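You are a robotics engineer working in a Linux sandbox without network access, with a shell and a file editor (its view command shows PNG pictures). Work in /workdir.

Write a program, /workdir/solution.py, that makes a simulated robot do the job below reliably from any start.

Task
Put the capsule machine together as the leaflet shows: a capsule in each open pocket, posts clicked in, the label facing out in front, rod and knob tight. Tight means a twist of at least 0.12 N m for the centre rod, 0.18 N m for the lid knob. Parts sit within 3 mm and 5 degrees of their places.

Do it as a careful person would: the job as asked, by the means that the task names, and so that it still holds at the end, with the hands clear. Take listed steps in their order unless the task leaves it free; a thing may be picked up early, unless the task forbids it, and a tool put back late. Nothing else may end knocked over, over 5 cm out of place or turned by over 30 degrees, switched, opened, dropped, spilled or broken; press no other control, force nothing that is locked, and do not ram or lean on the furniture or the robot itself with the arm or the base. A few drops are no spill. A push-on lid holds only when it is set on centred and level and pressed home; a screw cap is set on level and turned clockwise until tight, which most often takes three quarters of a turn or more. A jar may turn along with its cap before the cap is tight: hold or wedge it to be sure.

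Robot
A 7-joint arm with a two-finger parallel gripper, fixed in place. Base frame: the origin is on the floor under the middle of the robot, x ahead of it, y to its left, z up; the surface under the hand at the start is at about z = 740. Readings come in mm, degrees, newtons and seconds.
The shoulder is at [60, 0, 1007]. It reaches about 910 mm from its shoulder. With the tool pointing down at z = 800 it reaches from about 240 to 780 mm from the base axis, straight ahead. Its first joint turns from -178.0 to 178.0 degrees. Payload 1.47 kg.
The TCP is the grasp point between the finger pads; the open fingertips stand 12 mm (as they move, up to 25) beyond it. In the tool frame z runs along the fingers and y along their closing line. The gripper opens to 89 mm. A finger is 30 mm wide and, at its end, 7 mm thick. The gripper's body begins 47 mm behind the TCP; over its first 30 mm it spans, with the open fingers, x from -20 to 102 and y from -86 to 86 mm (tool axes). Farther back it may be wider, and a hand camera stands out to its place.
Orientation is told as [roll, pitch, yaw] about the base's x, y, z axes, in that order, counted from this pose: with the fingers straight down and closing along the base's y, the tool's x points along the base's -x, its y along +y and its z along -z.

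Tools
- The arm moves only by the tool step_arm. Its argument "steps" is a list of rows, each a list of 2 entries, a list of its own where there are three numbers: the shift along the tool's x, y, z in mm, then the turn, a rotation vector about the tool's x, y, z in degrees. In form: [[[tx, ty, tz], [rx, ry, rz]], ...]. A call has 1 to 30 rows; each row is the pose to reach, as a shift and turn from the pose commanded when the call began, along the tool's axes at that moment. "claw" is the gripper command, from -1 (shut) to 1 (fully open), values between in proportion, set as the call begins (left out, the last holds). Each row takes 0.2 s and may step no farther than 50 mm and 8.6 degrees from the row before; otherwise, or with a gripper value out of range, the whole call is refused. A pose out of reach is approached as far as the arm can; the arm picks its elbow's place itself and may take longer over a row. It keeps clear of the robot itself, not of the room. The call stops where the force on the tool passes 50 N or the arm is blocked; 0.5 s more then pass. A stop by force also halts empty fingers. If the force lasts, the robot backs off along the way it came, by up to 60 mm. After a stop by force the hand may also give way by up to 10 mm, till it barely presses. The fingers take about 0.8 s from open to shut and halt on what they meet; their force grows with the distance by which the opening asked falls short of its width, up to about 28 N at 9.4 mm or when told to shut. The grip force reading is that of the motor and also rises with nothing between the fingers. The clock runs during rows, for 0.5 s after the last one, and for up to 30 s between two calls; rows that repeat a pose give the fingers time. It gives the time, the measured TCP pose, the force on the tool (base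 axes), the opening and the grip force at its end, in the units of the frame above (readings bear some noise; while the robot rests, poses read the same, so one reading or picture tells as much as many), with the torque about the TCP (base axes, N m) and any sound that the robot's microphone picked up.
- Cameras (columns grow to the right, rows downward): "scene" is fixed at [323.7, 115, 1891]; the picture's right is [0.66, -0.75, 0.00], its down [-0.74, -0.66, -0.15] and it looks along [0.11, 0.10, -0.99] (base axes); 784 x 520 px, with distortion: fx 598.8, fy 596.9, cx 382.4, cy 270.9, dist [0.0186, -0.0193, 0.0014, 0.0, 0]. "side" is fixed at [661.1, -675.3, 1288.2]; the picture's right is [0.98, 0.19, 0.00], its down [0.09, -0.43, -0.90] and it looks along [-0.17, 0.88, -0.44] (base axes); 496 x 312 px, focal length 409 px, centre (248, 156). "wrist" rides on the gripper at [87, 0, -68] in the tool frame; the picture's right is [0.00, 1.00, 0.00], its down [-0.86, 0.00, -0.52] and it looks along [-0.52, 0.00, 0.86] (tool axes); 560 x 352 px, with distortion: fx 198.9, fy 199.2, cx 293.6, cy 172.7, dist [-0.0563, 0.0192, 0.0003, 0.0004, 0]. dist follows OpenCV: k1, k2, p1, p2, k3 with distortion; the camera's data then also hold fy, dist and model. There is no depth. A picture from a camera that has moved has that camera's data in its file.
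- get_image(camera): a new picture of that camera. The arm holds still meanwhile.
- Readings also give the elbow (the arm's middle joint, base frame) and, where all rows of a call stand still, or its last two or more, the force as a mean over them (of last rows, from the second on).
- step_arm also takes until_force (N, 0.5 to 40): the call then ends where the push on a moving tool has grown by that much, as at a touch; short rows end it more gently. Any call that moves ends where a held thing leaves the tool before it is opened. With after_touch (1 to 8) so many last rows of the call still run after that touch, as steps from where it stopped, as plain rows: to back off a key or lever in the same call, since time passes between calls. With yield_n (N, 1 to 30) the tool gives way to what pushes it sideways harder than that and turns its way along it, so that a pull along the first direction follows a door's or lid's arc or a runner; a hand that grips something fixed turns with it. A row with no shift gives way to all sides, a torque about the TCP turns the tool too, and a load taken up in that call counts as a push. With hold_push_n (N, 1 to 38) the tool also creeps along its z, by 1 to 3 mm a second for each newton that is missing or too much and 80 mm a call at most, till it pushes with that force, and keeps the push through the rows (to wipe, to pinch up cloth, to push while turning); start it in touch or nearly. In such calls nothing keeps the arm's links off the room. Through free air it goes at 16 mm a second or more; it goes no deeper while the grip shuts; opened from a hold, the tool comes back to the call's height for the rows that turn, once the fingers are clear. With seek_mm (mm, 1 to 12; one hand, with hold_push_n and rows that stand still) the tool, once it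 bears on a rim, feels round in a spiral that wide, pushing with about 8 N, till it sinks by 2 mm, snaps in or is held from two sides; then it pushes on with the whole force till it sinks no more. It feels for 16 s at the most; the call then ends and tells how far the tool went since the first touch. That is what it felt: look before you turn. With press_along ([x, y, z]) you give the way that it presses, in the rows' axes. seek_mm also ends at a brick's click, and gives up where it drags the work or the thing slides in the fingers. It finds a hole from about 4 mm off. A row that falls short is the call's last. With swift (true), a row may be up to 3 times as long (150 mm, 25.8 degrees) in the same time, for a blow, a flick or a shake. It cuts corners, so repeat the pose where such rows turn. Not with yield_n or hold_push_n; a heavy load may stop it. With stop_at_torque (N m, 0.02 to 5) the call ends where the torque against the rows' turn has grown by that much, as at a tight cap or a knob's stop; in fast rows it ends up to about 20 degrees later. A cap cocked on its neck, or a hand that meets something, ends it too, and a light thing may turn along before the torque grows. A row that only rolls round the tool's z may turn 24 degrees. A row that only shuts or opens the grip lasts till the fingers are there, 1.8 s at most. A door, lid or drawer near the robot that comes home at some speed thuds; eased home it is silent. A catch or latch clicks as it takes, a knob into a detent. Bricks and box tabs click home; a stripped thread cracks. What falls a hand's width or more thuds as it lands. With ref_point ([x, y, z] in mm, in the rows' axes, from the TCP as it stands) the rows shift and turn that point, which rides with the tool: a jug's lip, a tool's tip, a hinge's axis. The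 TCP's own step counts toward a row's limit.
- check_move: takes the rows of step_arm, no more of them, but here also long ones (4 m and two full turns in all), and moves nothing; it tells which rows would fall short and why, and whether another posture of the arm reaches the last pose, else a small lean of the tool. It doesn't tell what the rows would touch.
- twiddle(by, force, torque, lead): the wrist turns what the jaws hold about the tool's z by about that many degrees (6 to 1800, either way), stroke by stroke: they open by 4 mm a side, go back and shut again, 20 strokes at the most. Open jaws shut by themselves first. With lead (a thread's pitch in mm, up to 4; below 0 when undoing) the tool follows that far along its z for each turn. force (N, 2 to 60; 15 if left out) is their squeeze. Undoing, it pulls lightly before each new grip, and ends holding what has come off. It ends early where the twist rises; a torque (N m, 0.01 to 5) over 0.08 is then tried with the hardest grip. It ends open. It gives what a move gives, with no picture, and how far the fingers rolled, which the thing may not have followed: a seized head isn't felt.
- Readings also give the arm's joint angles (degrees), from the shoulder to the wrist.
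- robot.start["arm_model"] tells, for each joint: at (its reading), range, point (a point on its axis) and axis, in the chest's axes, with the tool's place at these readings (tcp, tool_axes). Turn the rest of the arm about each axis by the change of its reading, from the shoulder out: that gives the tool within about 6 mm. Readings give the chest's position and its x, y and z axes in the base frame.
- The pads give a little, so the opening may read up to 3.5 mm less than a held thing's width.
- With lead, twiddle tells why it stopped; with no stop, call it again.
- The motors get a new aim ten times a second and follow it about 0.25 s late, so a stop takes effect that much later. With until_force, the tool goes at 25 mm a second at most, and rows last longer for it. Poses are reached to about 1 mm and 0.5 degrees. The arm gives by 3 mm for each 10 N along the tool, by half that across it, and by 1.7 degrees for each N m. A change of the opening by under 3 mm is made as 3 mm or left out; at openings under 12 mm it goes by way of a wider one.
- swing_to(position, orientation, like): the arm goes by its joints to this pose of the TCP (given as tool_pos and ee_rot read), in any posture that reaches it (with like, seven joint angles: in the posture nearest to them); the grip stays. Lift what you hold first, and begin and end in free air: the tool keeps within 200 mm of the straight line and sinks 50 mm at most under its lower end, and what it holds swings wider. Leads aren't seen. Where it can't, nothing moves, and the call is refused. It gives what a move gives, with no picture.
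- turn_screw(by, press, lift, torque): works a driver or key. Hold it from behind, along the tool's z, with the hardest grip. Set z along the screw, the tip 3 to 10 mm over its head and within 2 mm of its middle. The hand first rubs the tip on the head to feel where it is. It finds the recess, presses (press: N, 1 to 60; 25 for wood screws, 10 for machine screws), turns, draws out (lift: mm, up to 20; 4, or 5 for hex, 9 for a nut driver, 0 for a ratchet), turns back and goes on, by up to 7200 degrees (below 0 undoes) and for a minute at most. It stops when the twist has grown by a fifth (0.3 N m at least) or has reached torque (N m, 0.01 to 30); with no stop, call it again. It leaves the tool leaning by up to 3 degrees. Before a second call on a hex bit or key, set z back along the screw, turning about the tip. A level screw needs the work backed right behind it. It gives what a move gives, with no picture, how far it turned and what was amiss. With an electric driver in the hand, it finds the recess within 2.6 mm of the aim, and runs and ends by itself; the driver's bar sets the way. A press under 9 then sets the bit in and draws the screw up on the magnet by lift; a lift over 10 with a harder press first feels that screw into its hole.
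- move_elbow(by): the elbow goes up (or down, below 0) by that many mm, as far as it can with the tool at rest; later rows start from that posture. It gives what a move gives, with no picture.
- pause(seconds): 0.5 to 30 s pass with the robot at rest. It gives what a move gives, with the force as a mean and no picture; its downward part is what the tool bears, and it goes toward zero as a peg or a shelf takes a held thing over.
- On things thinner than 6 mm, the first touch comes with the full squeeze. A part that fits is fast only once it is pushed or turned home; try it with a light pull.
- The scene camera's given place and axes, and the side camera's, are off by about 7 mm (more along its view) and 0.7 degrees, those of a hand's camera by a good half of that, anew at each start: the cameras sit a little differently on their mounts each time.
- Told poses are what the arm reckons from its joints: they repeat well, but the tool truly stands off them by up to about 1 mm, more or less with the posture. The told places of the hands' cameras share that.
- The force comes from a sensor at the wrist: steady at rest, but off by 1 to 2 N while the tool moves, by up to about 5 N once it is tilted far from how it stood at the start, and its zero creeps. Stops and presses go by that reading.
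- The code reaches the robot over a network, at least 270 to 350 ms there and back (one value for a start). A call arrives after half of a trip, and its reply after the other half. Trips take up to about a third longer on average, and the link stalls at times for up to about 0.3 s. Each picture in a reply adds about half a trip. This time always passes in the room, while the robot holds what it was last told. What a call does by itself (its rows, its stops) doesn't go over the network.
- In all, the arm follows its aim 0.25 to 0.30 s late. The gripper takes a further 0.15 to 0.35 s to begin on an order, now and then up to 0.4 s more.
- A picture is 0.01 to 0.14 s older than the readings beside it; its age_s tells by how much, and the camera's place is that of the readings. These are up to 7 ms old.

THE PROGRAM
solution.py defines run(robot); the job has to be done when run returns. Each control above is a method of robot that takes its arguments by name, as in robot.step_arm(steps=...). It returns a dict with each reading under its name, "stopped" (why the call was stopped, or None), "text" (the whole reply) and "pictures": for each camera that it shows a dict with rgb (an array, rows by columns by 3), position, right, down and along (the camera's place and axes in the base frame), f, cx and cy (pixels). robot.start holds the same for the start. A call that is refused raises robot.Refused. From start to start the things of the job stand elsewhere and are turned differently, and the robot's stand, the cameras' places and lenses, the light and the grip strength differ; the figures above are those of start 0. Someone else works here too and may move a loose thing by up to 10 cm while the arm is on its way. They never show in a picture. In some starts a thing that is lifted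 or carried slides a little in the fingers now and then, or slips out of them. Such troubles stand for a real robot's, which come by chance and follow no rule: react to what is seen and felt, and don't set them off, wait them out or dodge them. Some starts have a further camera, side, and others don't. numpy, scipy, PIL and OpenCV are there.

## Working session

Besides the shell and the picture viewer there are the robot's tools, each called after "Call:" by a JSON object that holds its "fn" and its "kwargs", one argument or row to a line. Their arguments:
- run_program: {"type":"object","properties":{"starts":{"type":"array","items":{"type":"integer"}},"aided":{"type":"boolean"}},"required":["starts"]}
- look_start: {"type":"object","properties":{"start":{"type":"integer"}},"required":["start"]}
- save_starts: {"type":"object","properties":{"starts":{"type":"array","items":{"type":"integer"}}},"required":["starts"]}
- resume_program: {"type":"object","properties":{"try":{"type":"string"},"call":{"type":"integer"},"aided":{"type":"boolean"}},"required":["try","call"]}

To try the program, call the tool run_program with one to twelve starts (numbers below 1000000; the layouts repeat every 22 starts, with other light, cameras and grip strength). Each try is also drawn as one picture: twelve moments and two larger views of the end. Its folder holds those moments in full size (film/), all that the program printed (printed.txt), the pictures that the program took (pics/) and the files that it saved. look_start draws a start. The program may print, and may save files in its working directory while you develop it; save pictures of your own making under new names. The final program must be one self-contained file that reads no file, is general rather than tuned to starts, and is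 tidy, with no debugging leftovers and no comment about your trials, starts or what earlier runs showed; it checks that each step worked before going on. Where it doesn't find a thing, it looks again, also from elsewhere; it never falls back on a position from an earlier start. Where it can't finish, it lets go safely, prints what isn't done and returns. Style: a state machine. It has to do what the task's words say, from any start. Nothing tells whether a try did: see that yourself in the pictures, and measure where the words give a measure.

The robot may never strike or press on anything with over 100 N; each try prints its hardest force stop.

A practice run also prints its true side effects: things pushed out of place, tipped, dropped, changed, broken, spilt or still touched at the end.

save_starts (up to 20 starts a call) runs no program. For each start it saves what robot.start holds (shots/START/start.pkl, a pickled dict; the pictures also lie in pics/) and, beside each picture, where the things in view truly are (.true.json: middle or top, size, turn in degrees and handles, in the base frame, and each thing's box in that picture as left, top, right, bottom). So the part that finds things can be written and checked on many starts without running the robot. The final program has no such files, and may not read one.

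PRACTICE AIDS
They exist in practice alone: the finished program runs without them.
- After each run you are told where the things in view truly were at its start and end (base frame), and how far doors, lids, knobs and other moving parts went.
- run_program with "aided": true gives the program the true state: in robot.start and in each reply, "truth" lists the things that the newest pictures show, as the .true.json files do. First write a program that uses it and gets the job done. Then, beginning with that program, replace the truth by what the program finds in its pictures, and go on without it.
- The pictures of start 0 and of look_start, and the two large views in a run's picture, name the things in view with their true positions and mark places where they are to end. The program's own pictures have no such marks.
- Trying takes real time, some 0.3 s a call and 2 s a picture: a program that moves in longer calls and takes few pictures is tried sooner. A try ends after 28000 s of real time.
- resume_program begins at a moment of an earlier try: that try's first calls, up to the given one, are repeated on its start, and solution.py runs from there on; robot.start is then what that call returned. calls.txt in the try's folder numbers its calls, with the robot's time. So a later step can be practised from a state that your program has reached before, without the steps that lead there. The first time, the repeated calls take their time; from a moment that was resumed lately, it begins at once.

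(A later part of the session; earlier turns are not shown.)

Call:
{"fn": "run_program", "kwargs": {
  "starts": [174,175,176,177,178,179,180,181,182,183,184,185],
  "aided": false
}}

```text
start 174: the program ran to its end; ended at 2173 s after 901 calls; force stops 0; side effects: none; picture: runs/037_start174/film.png
truly, at the start (base frame, mm): machine body middle [550.0, -193.0, 790.0], turned -94.0 degrees; coin drawer middle [430.0, -402.0, 777.0], turned 1.0 degrees; coin mechanism middle [320.0, -286.0, 769.0], turned 129.0 degrees; deck plate middle [580.0, -2.0, 754.0], turned -104.0 degrees; capsule wheel middle [371.0, -59.0, 755.0], turned 165.0 degrees; brush plate middle [533.0, -324.0, 758.0], turned 83.0 degrees; toy capsule middle [329.0, -530.0, 756.0], turned 39.0 degrees; toy capsule middle [316.0, -591.0, 756.0], turned -113.0 degrees; toy capsule middle [509.0, -495.0, 756.0], turned -85.0 degrees; plain pane middle [560.0, 235.0, 797.0], turned 0.0 degrees; plain pane middle [561.0, 197.0, 797.0], turned 0.0 degrees; plain pane middle [561.0, 159.0, 797.0], turned 0.0 degrees; front pane middle [561.0, 121.0, 797.0], turned 0.0 degrees; machine lid middle [703.0, -537.0, 753.0], turned -45.0 degrees; corner post middle [440.0, 230.0, 806.0], turned -90.0 degrees; corner post middle [441.0, 175.0, 806.0], turned -90.0 degrees
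truly, at the end (base frame, mm): machine body middle [550.0, -193.0, 790.0], turned -94.0 degrees; coin drawer middle [543.0, -161.0, 788.0], turned -93.0 degrees; coin mechanism middle [476.0, -158.0, 811.0], turned -94.0 degrees; deck plate middle [552.0, -192.0, 848.0], turned -94.0 degrees; capsule wheel middle [551.0, -192.0, 854.0], turned 176.0 degrees; brush plate middle [549.0, -230.0, 858.0], turned -94.0 degrees; toy capsule middle [587.0, -195.0, 855.0], turned 116.0 degrees; toy capsule middle [514.0, -188.0, 855.0], turned -72.0 degrees; toy capsule middle [553.0, -156.0, 855.0], turned -128.0 degrees; plain pane middle [557.0, -122.0, 890.0], turned -4.0 degrees; plain pane middle [622.0, -198.0, 889.0], turned -94.0 degrees; plain pane middle [549.0, -264.0, 889.0], turned -4.0 degrees; front pane middle [481.0, -189.0, 890.0], turned -94.0 degrees; machine lid middle [553.0, -193.0, 946.0], turned -94.0 degrees; corner post middle [619.0, -268.0, 884.0], turned -93.0 degrees; corner post middle [477.0, -259.0, 884.0], turned -93.0 degrees
coin mechanism: it is not where it was seen
coin mechanism: it is not where it was seen
coin mechanism: it is not where it was seen
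coin mechanism: it is not where it was seen
coin mechanism: it is not where it was seen
coin mechanism: it is not where it was seen
coin mechanism: it is not where it was seen
coin mechanism: it is not where it was seen
coin mechanism: it is not where it was seen
deck plate: it is not where it was seen
deck plate: it is not where it was seen
deck plate: it does not show anywhere
deck plate: it is not where it was seen
deck plate: it is not where it was seen
deck plate: it does not show anywhere
deck plate: it is not where it was seen
deck plate: it is not where it was seen
deck plate: it does not show anywhere
deck plate: it is not where it was seen
deck plate: it is not where it was seen
deck plate: it does not show anywhere
deck plate: it does not show in its place
centre rod: it is not tight yet
centre rod: tight at 0.18 N m
lid knob: tight at 0.29 N m
The capsule machine is assembled.

start 175: the program ran to its end; ended at 1344 s after 548 calls; force stops 0; side effects: none; picture: runs/037_start175/film.png
truly, at the start (base frame, mm): machine body middle [543.0, -178.0, 790.0], turned -77.0 degrees; coin drawer middle [342.0, -259.0, 777.0], turned 79.0 degrees; coin mechanism middle [319.0, -132.0, 769.0], turned -108.0 degrees; deck plate middle [544.0, 14.0, 754.0], turned 22.0 degrees; capsule wheel middle [316.0, 13.0, 755.0], turned -69.0 degrees; brush plate middle [538.0, -338.0, 767.0], turned -76.0 degrees; toy capsule middle [356.0, -401.0, 756.0], turned -66.0 degrees; toy capsule middle [308.0, -556.0, 756.0], turned -109.0 degrees; toy capsule middle [401.0, -521.0, 756.0], turned -39.0 degrees; plain pane middle [556.0, 248.0, 797.0], turned -3.0 degrees; plain pane middle [554.0, 210.0, 797.0], turned -3.0 degrees; plain pane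 middle [552.0, 172.0, 797.0], turned -3.0 degrees; front pane middle [550.0, 134.0, 797.0], turned -3.0 degrees; machine lid middle [662.0, -524.0, 753.0], turned -137.0 degrees; corner post middle [436.0, 249.0, 806.0], turned -93.0 degrees; corner post middle [433.0, 194.0, 806.0], turned -93.0 degrees
truly, at the end (base frame, mm): machine body middle [544.0, -178.0, 790.0], turned -77.0 degrees; coin drawer middle [528.0, -148.0, 788.0], turned 103.0 degrees; coin mechanism middle [464.0, -166.0, 811.0], turned -77.0 degrees; deck plate middle [547.0, -178.0, 848.0], turned -77.0 degrees; capsule wheel middle [547.0, -178.0, 854.0], turned -78.0 degrees; brush plate middle [556.0, -214.0, 858.0], turned -77.0 degrees; toy capsule middle [511.0, -187.0, 855.0], turned 180.0 degrees; toy capsule middle [538.0, -143.0, 855.0], turned -124.0 degrees; toy capsule middle [581.0, -170.0, 855.0], turned 49.0 degrees; plain pane middle [532.0, -108.0, 889.0], turned 13.0 degrees; plain pane middle [617.0, -162.0, 889.0], turned -77.0 degrees; plain pane middle [564.0, -247.0, 889.0], turned 13.0 degrees; front pane middle [477.0, -194.0, 889.0], turned -77.0 degrees; machine lid middle [547.0, -177.0, 946.0], turned -78.0 degrees; corner post middle [632.0, -230.0, 884.0], turned -77.0 degrees; corner post middle [494.0, -263.0, 884.0], turned -77.0 degrees
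centre rod: tight at 0.21 N m
lid knob: tight at 0.27 N m
The capsule machine is assembled.

start 176: the program ran to its end; ended at 1269 s after 542 calls; force stops 0; side effects: none; picture: runs/037_start176/film.png
truly, at the start (base frame, mm): machine body middle [489.0, 265.0, 790.0], turned -46.0 degrees; coin drawer middle [418.0, 113.0, 777.0], turned -134.0 degrees; coin mechanism middle [554.0, 130.0, 769.0], turned 107.0 degrees; deck plate middle [431.0, 445.0, 754.0], turned 127.0 degrees; capsule wheel middle [272.0, 309.0, 755.0], turned 154.0 degrees; brush plate middle [670.0, 223.0, 761.0], turned 80.0 degrees; toy capsule middle [510.0, 22.0, 756.0], turned -26.0 degrees; toy capsule middle [765.0, -35.0, 756.0], turned -6.0 degrees; toy capsule middle [615.0, -36.0, 756.0], turned -30.0 degrees; plain pane middle [273.0, 640.0, 797.0], turned 40.0 degrees; plain pane middle [297.0, 611.0, 797.0], turned 40.0 degrees; plain pane middle [322.0, 581.0, 797.0], turned 40.0 degrees; front pane middle [346.0, 552.0, 797.0], turned 40.0 degrees; machine lid middle [862.0, 98.0, 753.0], turned -176.0 degrees; corner post middle [184.0, 559.0, 806.0], turned -50.0 degrees; corner post middle [219.0, 517.0, 806.0], turned -50.0 degrees
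truly, at the end (base frame, mm): machine body middle [489.0, 265.0, 790.0], turned -46.0 degrees; coin drawer middle [460.0, 282.0, 788.0], turned 134.0 degrees; coin mechanism middle [413.0, 235.0, 811.0], turned -47.0 degrees; deck plate middle [491.0, 267.0, 848.0], turned -47.0 degrees; capsule wheel middle [491.0, 267.0, 854.0], turned 133.0 degrees; toy capsule middle [463.0, 244.0, 855.0], turned 2.0 degrees; toy capsule middle [517.0, 292.0, 855.0], turned 52.0 degrees; toy capsule middle [466.0, 295.0, 855.0], turned -77.0 degrees; plain pane middle [442.0, 318.0, 889.0], turned 44.0 degrees; plain pane middle [543.0, 315.0, 889.0], turned -46.0 degrees; plain pane middle [540.0, 217.0, 889.0], turned 44.0 degrees; front pane middle [440.0, 217.0, 889.0], turned -46.0 degrees; machine lid middle [492.0, 266.0, 946.0], turned 134.0 degrees; corner post middle [592.0, 265.0, 884.0], turned -47.0 degrees; corner post middle [489.0, 167.0, 884.0], turned -46.0 degrees; corner post middle [494.0, 368.0, 884.0], turned -47.0 degrees
centre rod: tight at 0.18 N m
lid knob: tight at 0.26 N m
The capsule machine is assembled.

start 177: the program ran to its end; ended at 1943 s after 804 calls; force stops 0; side effects: none; picture: runs/037_start177/film.png
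truly, at the start (base frame, mm): machine body middle [513.0, 302.0, 790.0], turned -139.0 degrees; coin drawer middle [407.0, 143.0, 777.0], turned -94.0 degrees; coin mechanism middle [599.0, 41.0, 769.0], turned -41.0 degrees; deck plate middle [398.0, 473.0, 754.0], turned -67.0 degrees; capsule wheel middle [303.0, 275.0, 755.0], turned -43.0 degrees; brush plate middle [666.0, 181.0, 763.0], turned -113.0 degrees; toy capsule middle [568.0, -29.0, 756.0], turned -46.0 degrees; toy capsule middle [693.0, -64.0, 756.0], turned 109.0 degrees; toy capsule middle [644.0, -22.0, 756.0], turned -75.0 degrees; plain pane middle [220.0, 649.0, 797.0], turned 51.0 degrees; plain pane middle [250.0, 625.0, 797.0], turned 51.0 degrees; plain pane middle [279.0, 601.0, 797.0], turned 51.0 degrees; front pane middle [309.0, 577.0, 797.0], turned 51.0 degrees; machine lid middle [839.0, 103.0, 753.0], turned 145.0 degrees; corner post middle [148.0, 553.0, 806.0], turned -39.0 degrees; corner post middle [190.0, 519.0, 806.0], turned -39.0 degrees
truly, at the end (base frame, mm): machine body middle [513.0, 302.0, 790.0], turned -139.0 degrees; coin drawer middle [530.0, 329.0, 788.0], turned -139.0 degrees; coin mechanism middle [486.0, 379.0, 811.0], turned -139.0 degrees; deck plate middle [515.0, 300.0, 848.0], turned -139.0 degrees; capsule wheel middle [515.0, 300.0, 854.0], turned -49.0 degrees; brush plate middle [486.0, 275.0, 858.0], turned -139.0 degrees; toy capsule middle [542.0, 323.0, 855.0], turned -5.0 degrees; toy capsule middle [538.0, 273.0, 855.0], turned 89.0 degrees; toy capsule middle [491.0, 327.0, 855.0], turned 26.0 degrees; plain pane middle [222.0, 648.0, 797.0], turned 51.0 degrees; plain pane middle [252.0, 625.0, 797.0], turned 51.0 degrees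; plain pane middle [274.0, 608.0, 804.0], turned 50.0 degrees; front pane middle [467.0, 354.0, 890.0], turned -139.0 degrees; machine lid middle [839.0, 103.0, 753.0], turned 145.0 degrees; corner post middle [507.0, 200.0, 884.0], turned -49.0 degrees; corner post middle [414.0, 307.0, 884.0], turned -49.0 degrees
deck plate: the fingers shut to 0.0 mm instead of 20 mm
centre rod: tight at 0.21 N m
post 1: it slipped out of the fingers
post 1: it does not show in its place
plain pane 1: it slipped out of the fingers
plain pane 1: the fingers ran into something
plain pane 1: the fingers ran into something
plain pane 1: the fingers ran into something
plain pane 1: the fingers ran into something
plain pane 1: the fingers ran into something
plain pane 1: the fingers ran into something
plain pane 1: the fingers ran into something
plain pane 1: what looked like it is something else
plain pane 1: the fingers ran into something
plain pane 1: what looked like it is something else
plain pane 1: what looked like it is something else
plain pane 1: what looked like it is something else
plain pane 1: the fingers ran into something
plain pane 1: the fingers ran into something
plain pane 1: the fingers ran into something
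plain pane 1: the fingers ran into something
Not done: plain pane 1, plain pane 2, plain pane 3, lid, lid knob

start 178: the program ran to its end; ended at 1441 s after 609 calls; force stops 0; side effects: none; picture: runs/037_start178/film.png
truly, at the start (base frame, mm): machine body middle [577.0, 207.0, 790.0], turned 20.0 degrees; coin drawer middle [444.0, 101.0, 777.0], turned 22.0 degrees; coin mechanism middle [710.0, -182.0, 769.0], turned -154.0 degrees; deck plate middle [500.0, 404.0, 754.0], turned -39.0 degrees; capsule wheel middle [329.0, 242.0, 755.0], turned -46.0 degrees; brush plate middle [732.0, 277.0, 755.0], turned 60.0 degrees; toy capsule middle [678.0, -13.0, 756.0], turned -53.0 degrees; toy capsule middle [797.0, -121.0, 756.0], turned 58.0 degrees; toy capsule middle [626.0, -71.0, 756.0], turned -41.0 degrees; plain pane middle [251.0, 528.0, 797.0], turned 58.0 degrees; plain pane middle [283.0, 508.0, 797.0], turned 58.0 degrees; plain pane middle [316.0, 488.0, 797.0], turned 58.0 degrees; front pane middle [348.0, 468.0, 797.0], turned 58.0 degrees; machine lid middle [829.0, 31.0, 753.0], turned 136.0 degrees; corner post middle [192.0, 423.0, 806.0], turned -32.0 degrees; corner post middle [238.0, 394.0, 806.0], turned -32.0 degrees
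truly, at the end (base frame, mm): machine body middle [577.0, 207.0, 790.0], turned 20.0 degrees; coin drawer middle [550.0, 188.0, 788.0], turned 21.0 degrees; coin mechanism middle [575.0, 126.0, 811.0], turned 20.0 degrees; deck plate middle [577.0, 210.0, 848.0], turned 20.0 degrees; capsule wheel middle [577.0, 209.0, 854.0], turned -70.0 degrees; brush plate middle [612.0, 222.0, 858.0], turned 20.0 degrees; toy capsule middle [545.0, 196.0, 855.0], turned -21.0 degrees; toy capsule middle [566.0, 242.0, 855.0], turned -173.0 degrees; toy capsule middle [591.0, 176.0, 855.0], turned 41.0 degrees; plain pane middle [510.0, 185.0, 890.0], turned 110.0 degrees; plain pane middle [552.0, 276.0, 889.0], turned 20.0 degrees; plain pane middle [644.0, 234.0, 889.0], turned 110.0 degrees; front pane middle [602.0, 143.0, 889.0], turned 21.0 degrees; machine lid middle [577.0, 210.0, 946.0], turned -160.0 degrees; corner post middle [618.0, 301.0, 884.0], turned -70.0 degrees; corner post middle [668.0, 168.0, 884.0], turned -70.0 degrees
centre rod: it does not go in
centre rod: it slipped out of the fingers
centre rod: tight at 0.23 N m
lid knob: tight at 0.26 N m
The capsule machine is assembled.

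start 179: the program ran to its end; ended at 1662 s after 694 calls; force stops 0; side effects: none; picture: runs/037_start179/film.png
truly, at the start (base frame, mm): machine body middle [493.0, 281.0, 790.0], turned -45.0 degrees; coin drawer middle [596.0, 131.0, 777.0], turned -124.0 degrees; coin mechanism middle [444.0, 112.0, 769.0], turned 21.0 degrees; deck plate middle [332.0, 402.0, 754.0], turned -31.0 degrees; capsule wheel middle [350.0, 192.0, 755.0], turned 53.0 degrees; brush plate middle [712.0, 301.0, 758.0], turned -163.0 degrees; toy capsule middle [602.0, -66.0, 756.0], turned -71.0 degrees; toy capsule middle [784.0, -12.0, 756.0], turned 16.0 degrees; toy capsule middle [690.0, -18.0, 756.0], turned 37.0 degrees; plain pane middle [238.0, 626.0, 797.0], turned 43.0 degrees; plain pane middle [264.0, 598.0, 797.0], turned 43.0 degrees; plain pane middle [290.0, 571.0, 797.0], turned 43.0 degrees; front pane middle [316.0, 543.0, 797.0], turned 43.0 degrees; machine lid middle [831.0, 169.0, 753.0], turned -128.0 degrees; corner post middle [154.0, 541.0, 806.0], turned -47.0 degrees; corner post middle [191.0, 501.0, 806.0], turned -47.0 degrees
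truly, at the end (base frame, mm): machine body middle [493.0, 281.0, 790.0], turned -45.0 degrees; coin drawer middle [464.0, 298.0, 788.0], turned 135.0 degrees; coin mechanism middle [418.0, 249.0, 811.0], turned -45.0 degrees; deck plate middle [495.0, 283.0, 848.0], turned -45.0 degrees; capsule wheel middle [494.0, 283.0, 854.0], turned -135.0 degrees; brush plate middle [522.0, 256.0, 858.0], turned -45.0 degrees; toy capsule middle [469.0, 309.0, 855.0], turned -116.0 degrees; toy capsule middle [470.0, 258.0, 855.0], turned 46.0 degrees; toy capsule middle [520.0, 309.0, 855.0], turned 82.0 degrees; plain pane middle [444.0, 333.0, 889.0], turned 45.0 degrees; plain pane middle [545.0, 334.0, 889.0], turned -45.0 degrees; plain pane middle [546.0, 234.0, 889.0], turned -135.0 degrees; front pane middle [445.0, 233.0, 889.0], turned -45.0 degrees; machine lid middle [495.0, 284.0, 946.0], turned -45.0 degrees; corner post middle [595.0, 283.0, 884.0], turned -45.0 degrees; corner post middle [495.0, 183.0, 884.0], turned -45.0 degrees
centre rod: tight at 0.21 N m
plain pane 1: it slipped out of the fingers
plain pane 1: it lies flat and was slid along
plain pane 1: it lies flat and was slid along
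plain pane 1: it lies flat and was slid along
plain pane 1: it lies flat and was slid along
plain pane 1: it lies flat and was slid along
lid knob: tight at 0.30 N m
The capsule machine is assembled.

start 180: the program ran to its end; ended at 1385 s after 564 calls; force stops 0; side effects: none; picture: runs/037_start180/film.png
truly, at the start (base frame, mm): machine body middle [396.0, -98.0, 790.0], turned -172.0 degrees; coin drawer middle [356.0, -253.0, 777.0], turned 145.0 degrees; coin mechanism middle [412.0, -350.0, 769.0], turned -109.0 degrees; deck plate middle [586.0, 28.0, 754.0], turned -89.0 degrees; capsule wheel middle [412.0, 96.0, 755.0], turned -93.0 degrees; brush plate middle [576.0, -264.0, 758.0], turned -69.0 degrees; toy capsule middle [343.0, -398.0, 756.0], turned -112.0 degrees; toy capsule middle [431.0, -498.0, 756.0], turned -104.0 degrees; toy capsule middle [500.0, -431.0, 756.0], turned -152.0 degrees; plain pane middle [555.0, 327.0, 797.0], turned 2.0 degrees; plain pane middle [556.0, 289.0, 797.0], turned 2.0 degrees; plain pane middle [558.0, 251.0, 797.0], turned 2.0 degrees; front pane middle [559.0, 213.0, 797.0], turned 2.0 degrees; machine lid middle [690.0, -483.0, 753.0], turned -45.0 degrees; corner post middle [435.0, 319.0, 806.0], turned -88.0 degrees; corner post middle [437.0, 264.0, 806.0], turned -88.0 degrees
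truly, at the end (base frame, mm): machine body middle [396.0, -98.0, 790.0], turned -172.0 degrees; coin drawer middle [426.0, -84.0, 788.0], turned -173.0 degrees; coin mechanism middle [415.0, -19.0, 811.0], turned -172.0 degrees; deck plate middle [396.0, -101.0, 848.0], turned -172.0 degrees; capsule wheel middle [396.0, -101.0, 854.0], turned -82.0 degrees; brush plate middle [359.0, -107.0, 858.0], turned -172.0 degrees; toy capsule middle [432.0, -98.0, 855.0], turned -44.0 degrees; toy capsule middle [401.0, -138.0, 855.0], turned -104.0 degrees; toy capsule middle [392.0, -66.0, 855.0], turned -38.0 degrees; plain pane middle [467.0, -91.0, 889.0], turned -82.0 degrees; plain pane middle [406.0, -170.0, 889.0], turned 8.0 degrees; plain pane middle [326.0, -109.0, 889.0], turned -82.0 degrees; front pane middle [387.0, -29.0, 889.0], turned -172.0 degrees; machine lid middle [397.0, -100.0, 946.0], turned -172.0 degrees; corner post middle [335.0, -180.0, 884.0], turned -83.0 degrees; corner post middle [316.0, -39.0, 884.0], turned -82.0 degrees
deck plate: the fingers shut to 0.0 mm instead of 20 mm
centre rod: tight at 0.20 N m
lid knob: tight at 0.31 N m
The capsule machine is assembled.

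start 181: the program ran to its end; ended at 1587 s after 674 calls; force stops 0; side effects: none; picture: runs/037_start181/film.png
truly, at the start (base frame, mm): machine body middle [491.0, -182.0, 790.0], turned -5.0 degrees; coin drawer middle [357.0, -321.0, 777.0], turned -103.0 degrees; coin mechanism middle [357.0, -602.0, 769.0], turned 159.0 degrees; deck plate middle [419.0, 13.0, 754.0], turned 120.0 degrees; capsule wheel middle [318.0, -154.0, 755.0], turned 6.0 degrees; brush plate middle [477.0, -343.0, 760.0], turned -118.0 degrees; toy capsule middle [324.0, -471.0, 756.0], turned -71.0 degrees; toy capsule middle [295.0, -406.0, 756.0], turned -75.0 degrees; toy capsule middle [393.0, -459.0, 756.0], turned -100.0 degrees; plain pane middle [563.0, 286.0, 797.0], turned 7.0 degrees; plain pane middle [567.0, 248.0, 797.0], turned 7.0 degrees; plain pane middle [572.0, 211.0, 797.0], turned 7.0 degrees; front pane middle [577.0, 173.0, 797.0], turned 7.0 degrees; machine lid middle [547.0, -518.0, 753.0], turned -17.0 degrees; corner post middle [444.0, 267.0, 806.0], turned -83.0 degrees; corner post middle [451.0, 212.0, 806.0], turned -83.0 degrees
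truly, at the end (base frame, mm): machine body middle [491.0, -182.0, 790.0], turned -5.0 degrees; coin drawer middle [458.0, -189.0, 788.0], turned -5.0 degrees; coin mechanism middle [455.0, -256.0, 811.0], turned -5.0 degrees; deck plate middle [492.0, -179.0, 848.0], turned -5.0 degrees; capsule wheel middle [493.0, -179.0, 854.0], turned 85.0 degrees; brush plate middle [530.0, -182.0, 858.0], turned -5.0 degrees; toy capsule middle [489.0, -215.0, 855.0], turned -121.0 degrees; toy capsule middle [457.0, -177.0, 855.0], turned -20.0 degrees; toy capsule middle [495.0, -144.0, 855.0], turned -105.0 degrees; plain pane middle [421.0, -174.0, 889.0], turned -95.0 degrees; plain pane middle [498.0, -109.0, 889.0], turned -5.0 degrees; plain pane middle [562.0, -187.0, 889.0], turned -95.0 degrees; front pane middle [485.0, -250.0, 889.0], turned -5.0 degrees; machine lid middle [493.0, -181.0, 946.0], turned -5.0 degrees; corner post middle [568.0, -115.0, 884.0], turned -95.0 degrees; corner post middle [556.0, -256.0, 884.0], turned -95.0 degrees
coin mechanism: it slipped out of the fingers
centre rod: tight at 0.19 N m
front pane: it slipped out of the fingers
front pane: it lies flat and was slid along
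front pane: it lies flat and was slid along
front pane: it lies flat and was slid along
lid knob: tight at 0.26 N m
The capsule machine is assembled.

start 182: the program ran to its end; ended at 1626 s after 666 calls; force stops 0; side effects: none; picture: runs/037_start182/film.png
truly, at the start (base frame, mm): machine body middle [461.0, -263.0, 790.0], turned -80.0 degrees; coin drawer middle [611.0, -354.0, 777.0], turned 172.0 degrees; coin mechanism middle [311.0, -193.0, 769.0], turned 45.0 degrees; deck plate middle [568.0, -50.0, 754.0], turned -98.0 degrees; capsule wheel middle [390.0, -76.0, 755.0], turned -93.0 degrees; brush plate middle [497.0, -506.0, 761.0], turned -141.0 degrees; toy capsule middle [387.0, -636.0, 756.0], turned -99.0 degrees; toy capsule middle [301.0, -666.0, 756.0], turned -86.0 degrees; toy capsule middle [317.0, -574.0, 756.0], turned -80.0 degrees; plain pane middle [527.0, 176.0, 797.0], turned -2.0 degrees; plain pane middle [526.0, 138.0, 797.0], turned -2.0 degrees; plain pane middle [524.0, 100.0, 797.0], turned -2.0 degrees; front pane middle [523.0, 62.0, 797.0], turned -2.0 degrees; machine lid middle [532.0, -702.0, 753.0], turned -83.0 degrees; corner post middle [407.0, 176.0, 806.0], turned -92.0 degrees; corner post middle [405.0, 121.0, 806.0], turned -92.0 degrees
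truly, at the end (base frame, mm): machine body middle [461.0, -263.0, 790.0], turned -80.0 degrees; coin drawer middle [446.0, -234.0, 788.0], turned 100.0 degrees; coin mechanism middle [381.0, -248.0, 811.0], turned -79.0 degrees; deck plate middle [463.0, -263.0, 848.0], turned -80.0 degrees; capsule wheel middle [463.0, -263.0, 854.0], turned -80.0 degrees; brush plate middle [470.0, -300.0, 858.0], turned -80.0 degrees; toy capsule middle [499.0, -258.0, 855.0], turned -179.0 degrees; toy capsule middle [429.0, -270.0, 855.0], turned -35.0 degrees; toy capsule middle [457.0, -227.0, 855.0], turned -99.0 degrees; plain pane middle [450.0, -193.0, 890.0], turned 10.0 degrees; plain pane middle [533.0, -250.0, 889.0], turned -80.0 degrees; plain pane middle [478.0, -333.0, 889.0], turned -170.0 degrees; front pane middle [393.0, -276.0, 889.0], turned -80.0 degrees; machine lid middle [465.0, -263.0, 946.0], turned -80.0 degrees; corner post middle [546.0, -320.0, 884.0], turned -80.0 degrees; corner post middle [407.0, -346.0, 884.0], turned -170.0 degrees
centre rod: tight at 0.18 N m
plain pane 1: it slipped out of the fingers
plain pane 1: it lies flat and was slid along
plain pane 1: it lies flat and was slid along
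plain pane 1: it lies flat and was slid along
lid knob: tight at 0.26 N m
The capsule machine is assembled.

start 183: the program ran to its end; ended at 1283 s after 542 calls; force stops 1, the hardest at 50 N; side effects: none; picture: runs/037_start183/film.png
truly, at the start (base frame, mm): machine body middle [513.0, -267.0, 790.0], turned -91.0 degrees; coin drawer middle [342.0, -314.0, 777.0], turned 48.0 degrees; coin mechanism middle [437.0, -485.0, 769.0], turned 176.0 degrees; deck plate middle [592.0, -86.0, 754.0], turned 174.0 degrees; capsule wheel middle [349.0, -89.0, 755.0], turned 177.0 degrees; brush plate middle [695.0, -232.0, 755.0], turned -168.0 degrees; toy capsule middle [312.0, -537.0, 756.0], turned -60.0 degrees; toy capsule middle [409.0, -623.0, 756.0], turned -33.0 degrees; toy capsule middle [386.0, -545.0, 756.0], turned -102.0 degrees; plain pane middle [613.0, 191.0, 797.0], turned 12.0 degrees; plain pane middle [621.0, 153.0, 797.0], turned 12.0 degrees; plain pane middle [629.0, 116.0, 797.0], turned 12.0 degrees; front pane middle [636.0, 79.0, 797.0], turned 12.0 degrees; machine lid middle [593.0, -612.0, 753.0], turned 18.0 degrees; corner post middle [497.0, 162.0, 806.0], turned -78.0 degrees; corner post middle [508.0, 108.0, 806.0], turned -78.0 degrees
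truly, at the end (base frame, mm): machine body middle [514.0, -267.0, 790.0], turned -92.0 degrees; coin drawer middle [505.0, -235.0, 788.0], turned 88.0 degrees; coin mechanism middle [439.0, -234.0, 811.0], turned -92.0 degrees; deck plate middle [518.0, -267.0, 848.0], turned -92.0 degrees; capsule wheel middle [518.0, -267.0, 854.0], turned 179.0 degrees; brush plate middle [516.0, -305.0, 858.0], turned -92.0 degrees; toy capsule middle [517.0, -230.0, 855.0], turned -93.0 degrees; toy capsule middle [553.0, -268.0, 855.0], turned -127.0 degrees; toy capsule middle [481.0, -266.0, 855.0], turned -73.0 degrees; plain pane middle [520.0, -196.0, 889.0], turned -2.0 degrees; plain pane middle [588.0, -268.0, 889.0], turned -92.0 degrees; plain pane middle [515.0, -338.0, 889.0], turned -2.0 degrees; front pane middle [446.0, -264.0, 889.0], turned -92.0 degrees; machine lid middle [516.0, -267.0, 946.0], turned 88.0 degrees; corner post middle [586.0, -340.0, 884.0], turned -92.0 degrees; corner post middle [444.0, -335.0, 884.0], turned -92.0 degrees
centre rod: tight at 0.21 N m
lid knob: tight at 0.31 N m
The capsule machine is assembled.

start 184: the program ran to its end; ended at 1780 s after 705 calls; force stops 0; side effects: none; picture: runs/037_start184/film.png
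truly, at the start (base frame, mm): machine body middle [552.0, 287.0, 790.0], turned -132.0 degrees; coin drawer middle [452.0, 170.0, 777.0], turned 117.0 degrees; coin mechanism middle [570.0, 98.0, 769.0], turned -57.0 degrees; deck plate middle [431.0, 462.0, 754.0], turned -145.0 degrees; capsule wheel middle [310.0, 319.0, 755.0], turned 122.0 degrees; brush plate middle [373.0, 106.0, 755.0], turned 52.0 degrees; toy capsule middle [546.0, 29.0, 756.0], turned -25.0 degrees; toy capsule middle [647.0, -94.0, 756.0], turned -47.0 degrees; toy capsule middle [666.0, -26.0, 756.0], turned -67.0 degrees; plain pane middle [256.0, 619.0, 797.0], turned 31.0 degrees; plain pane middle [276.0, 586.0, 797.0], turned 31.0 degrees; plain pane middle [295.0, 554.0, 797.0], turned 31.0 degrees; front pane middle [315.0, 521.0, 797.0], turned 31.0 degrees; machine lid middle [864.0, 62.0, 753.0], turned 93.0 degrees; corner post middle [155.0, 554.0, 806.0], turned -59.0 degrees; corner post middle [184.0, 507.0, 806.0], turned -59.0 degrees
truly, at the end (base frame, mm): machine body middle [552.0, 287.0, 790.0], turned -132.0 degrees; coin drawer middle [568.0, 318.0, 788.0], turned -130.0 degrees; coin mechanism middle [516.0, 360.0, 811.0], turned -132.0 degrees; deck plate middle [554.0, 284.0, 848.0], turned -132.0 degrees; capsule wheel middle [553.0, 284.0, 854.0], turned 138.0 degrees; brush plate middle [529.0, 255.0, 858.0], turned -132.0 degrees; toy capsule middle [527.0, 309.0, 855.0], turned 82.0 degrees; toy capsule middle [577.0, 311.0, 855.0], turned 15.0 degrees; toy capsule middle [580.0, 260.0, 855.0], turned -80.0 degrees; plain pane middle [602.0, 337.0, 889.0], turned -42.0 degrees; plain pane middle [607.0, 238.0, 889.0], turned 48.0 degrees; plain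 pane middle [506.0, 233.0, 889.0], turned -42.0 degrees; front pane middle [502.0, 334.0, 889.0], turned -132.0 degrees; machine lid middle [555.0, 285.0, 946.0], turned 48.0 degrees; corner post middle [559.0, 185.0, 884.0], turned -132.0 degrees; corner post middle [453.0, 280.0, 884.0], turned -132.0 degrees
coin drawer: it slipped out of the fingers
capsule wheel: it slipped out of the fingers
centre rod: tight at 0.18 N m
post 1: it does not go in
post 3: it slipped out of the fingers
lid: it does not show in its place
lid: the machine does not show
lid: the machine does not show
lid: the machine does not show
lid: the machine does not show
lid: the machine does not show
lid: the machine does not show
lid: the machine does not show
lid: the machine does not show
lid: the machine does not show
lid: the machine does not show
lid: the machine does not show
lid: the machine does not show
lid: the machine does not show
lid: the machine does not show
lid: the machine does not show
lid: the machine does not show
Not done: lid, lid knob

start 185: the program ran to its end; ended at 1337 s after 543 calls; force stops 0; side effects: none; picture: runs/037_start185/film.png
truly, at the start (base frame, mm): machine body middle [530.0, -111.0, 790.0], turned -85.0 degrees; coin drawer middle [373.0, -209.0, 777.0], turned -118.0 degrees; coin mechanism middle [419.0, -321.0, 769.0], turned 124.0 degrees; deck plate middle [645.0, 90.0, 754.0], turned 90.0 degrees; capsule wheel middle [378.0, 69.0, 755.0], turned 5.0 degrees; brush plate middle [642.0, -360.0, 755.0], turned -44.0 degrees; toy capsule middle [341.0, -378.0, 756.0], turned 85.0 degrees; toy capsule middle [500.0, -347.0, 756.0], turned -98.0 degrees; toy capsule middle [398.0, -396.0, 756.0], turned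 -86.0 degrees; plain pane middle [592.0, 327.0, 797.0], turned -9.0 degrees; plain pane middle [586.0, 290.0, 797.0], turned -9.0 degrees; plain pane middle [580.0, 252.0, 797.0], turned -9.0 degrees; front pane middle [574.0, 215.0, 797.0], turned -9.0 degrees; machine lid middle [570.0, -573.0, 753.0], turned 35.0 degrees; corner post middle [473.0, 343.0, 806.0], turned -99.0 degrees; corner post middle [464.0, 289.0, 806.0], turned -99.0 degrees
truly, at the end (base frame, mm): machine body middle [530.0, -111.0, 790.0], turned -85.0 degrees; coin drawer middle [518.0, -80.0, 788.0], turned -85.0 degrees; coin mechanism middle [453.0, -88.0, 811.0], turned -85.0 degrees; deck plate middle [533.0, -110.0, 848.0], turned -85.0 degrees; capsule wheel middle [533.0, -110.0, 854.0], turned 5.0 degrees; brush plate middle [536.0, -148.0, 858.0], turned -85.0 degrees; toy capsule middle [531.0, -75.0, 855.0], turned 59.0 degrees; toy capsule middle [570.0, -107.0, 855.0], turned -49.0 degrees; toy capsule middle [498.0, -113.0, 855.0], turned -51.0 degrees; plain pane middle [526.0, -40.0, 889.0], turned 5.0 degrees; plain pane middle [603.0, -105.0, 889.0], turned -85.0 degrees; plain pane middle [540.0, -181.0, 889.0], turned 5.0 degrees; front pane middle [462.0, -117.0, 889.0], turned -85.0 degrees; machine lid middle [534.0, -110.0, 946.0], turned 95.0 degrees; corner post middle [610.0, -175.0, 884.0], turned -175.0 degrees; corner post middle [468.0, -188.0, 884.0], turned -85.0 degrees
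centre rod: tight at 0.17 N m
lid knob: tight at 0.32 N m
The capsule machine is assembled.
```

```bash
cd /workdir; for s in 174 177 184; do echo == $s; ls runs/037_start$s | head -20; ls runs/037_start$s/pics | wc -l; ls runs/037_start$s/pics | tail -6; done; ls dev dev/src
```

```text
== 174
calls.txt
film
film.png
pics
printed.txt
solution.py
478
926_wrist.json
926_wrist.png
935_wrist.json
935_wrist.png
944_wrist.json
944_wrist.png
== 177
calls.txt
film
film.png
pics
printed.txt
solution.py
428
855_wrist.json
855_wrist.png
857_wrist.json
857_wrist.png
859_wrist.json
859_wrist.png
== 184
calls.txt
film
film.png
pics
printed.txt
solution.py
290
761_wrist.json
761_wrist.png
763_wrist.json
763_wrist.png
765_wrist.json
765_wrist.png
dev:
a.py
b0.py
build.py
cal0.npy
cam.py
crop.py
debug.py
ed.py
ev.py
final_v9.py
fl.py
k1.py
k2.py
k3.py
k4.py
kin.py
knob.pkl
leaflet.png
lg.sh
lg2.sh
lib0.py
m1.py
m2.py
m3.py
m4.py
m5.py
m6.py
m7.py
m8.py
meas.py
mk.sh
mont.py
names.py
ov.py
p0.pkl
sec.sh
sl.py
slips.py
sr.py
src
src_v1
src_v2
src_v3
src_v4
src_v5
src_v6
src_v7
src_v8
src_v9
t1.py
t10.py
t11.py
t12.py
t13.py
t14.py
t15.py
t16.py
t17.py
t18.py
t19.py
t2.py
t20.py
t21.py
t22.py
t23.py
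t3.py
t4.py
t5.py
t6.py
t7.py
t8.py
t9.py
tr.py
truth.py
tt.py
why.py
x1.py
x2.py
x3.py
zoom.py

dev/src:
1_geom.py
2_models.py
3_vision.py
4_find.py
5_arm.py
6_plan.py
7_job.py
```

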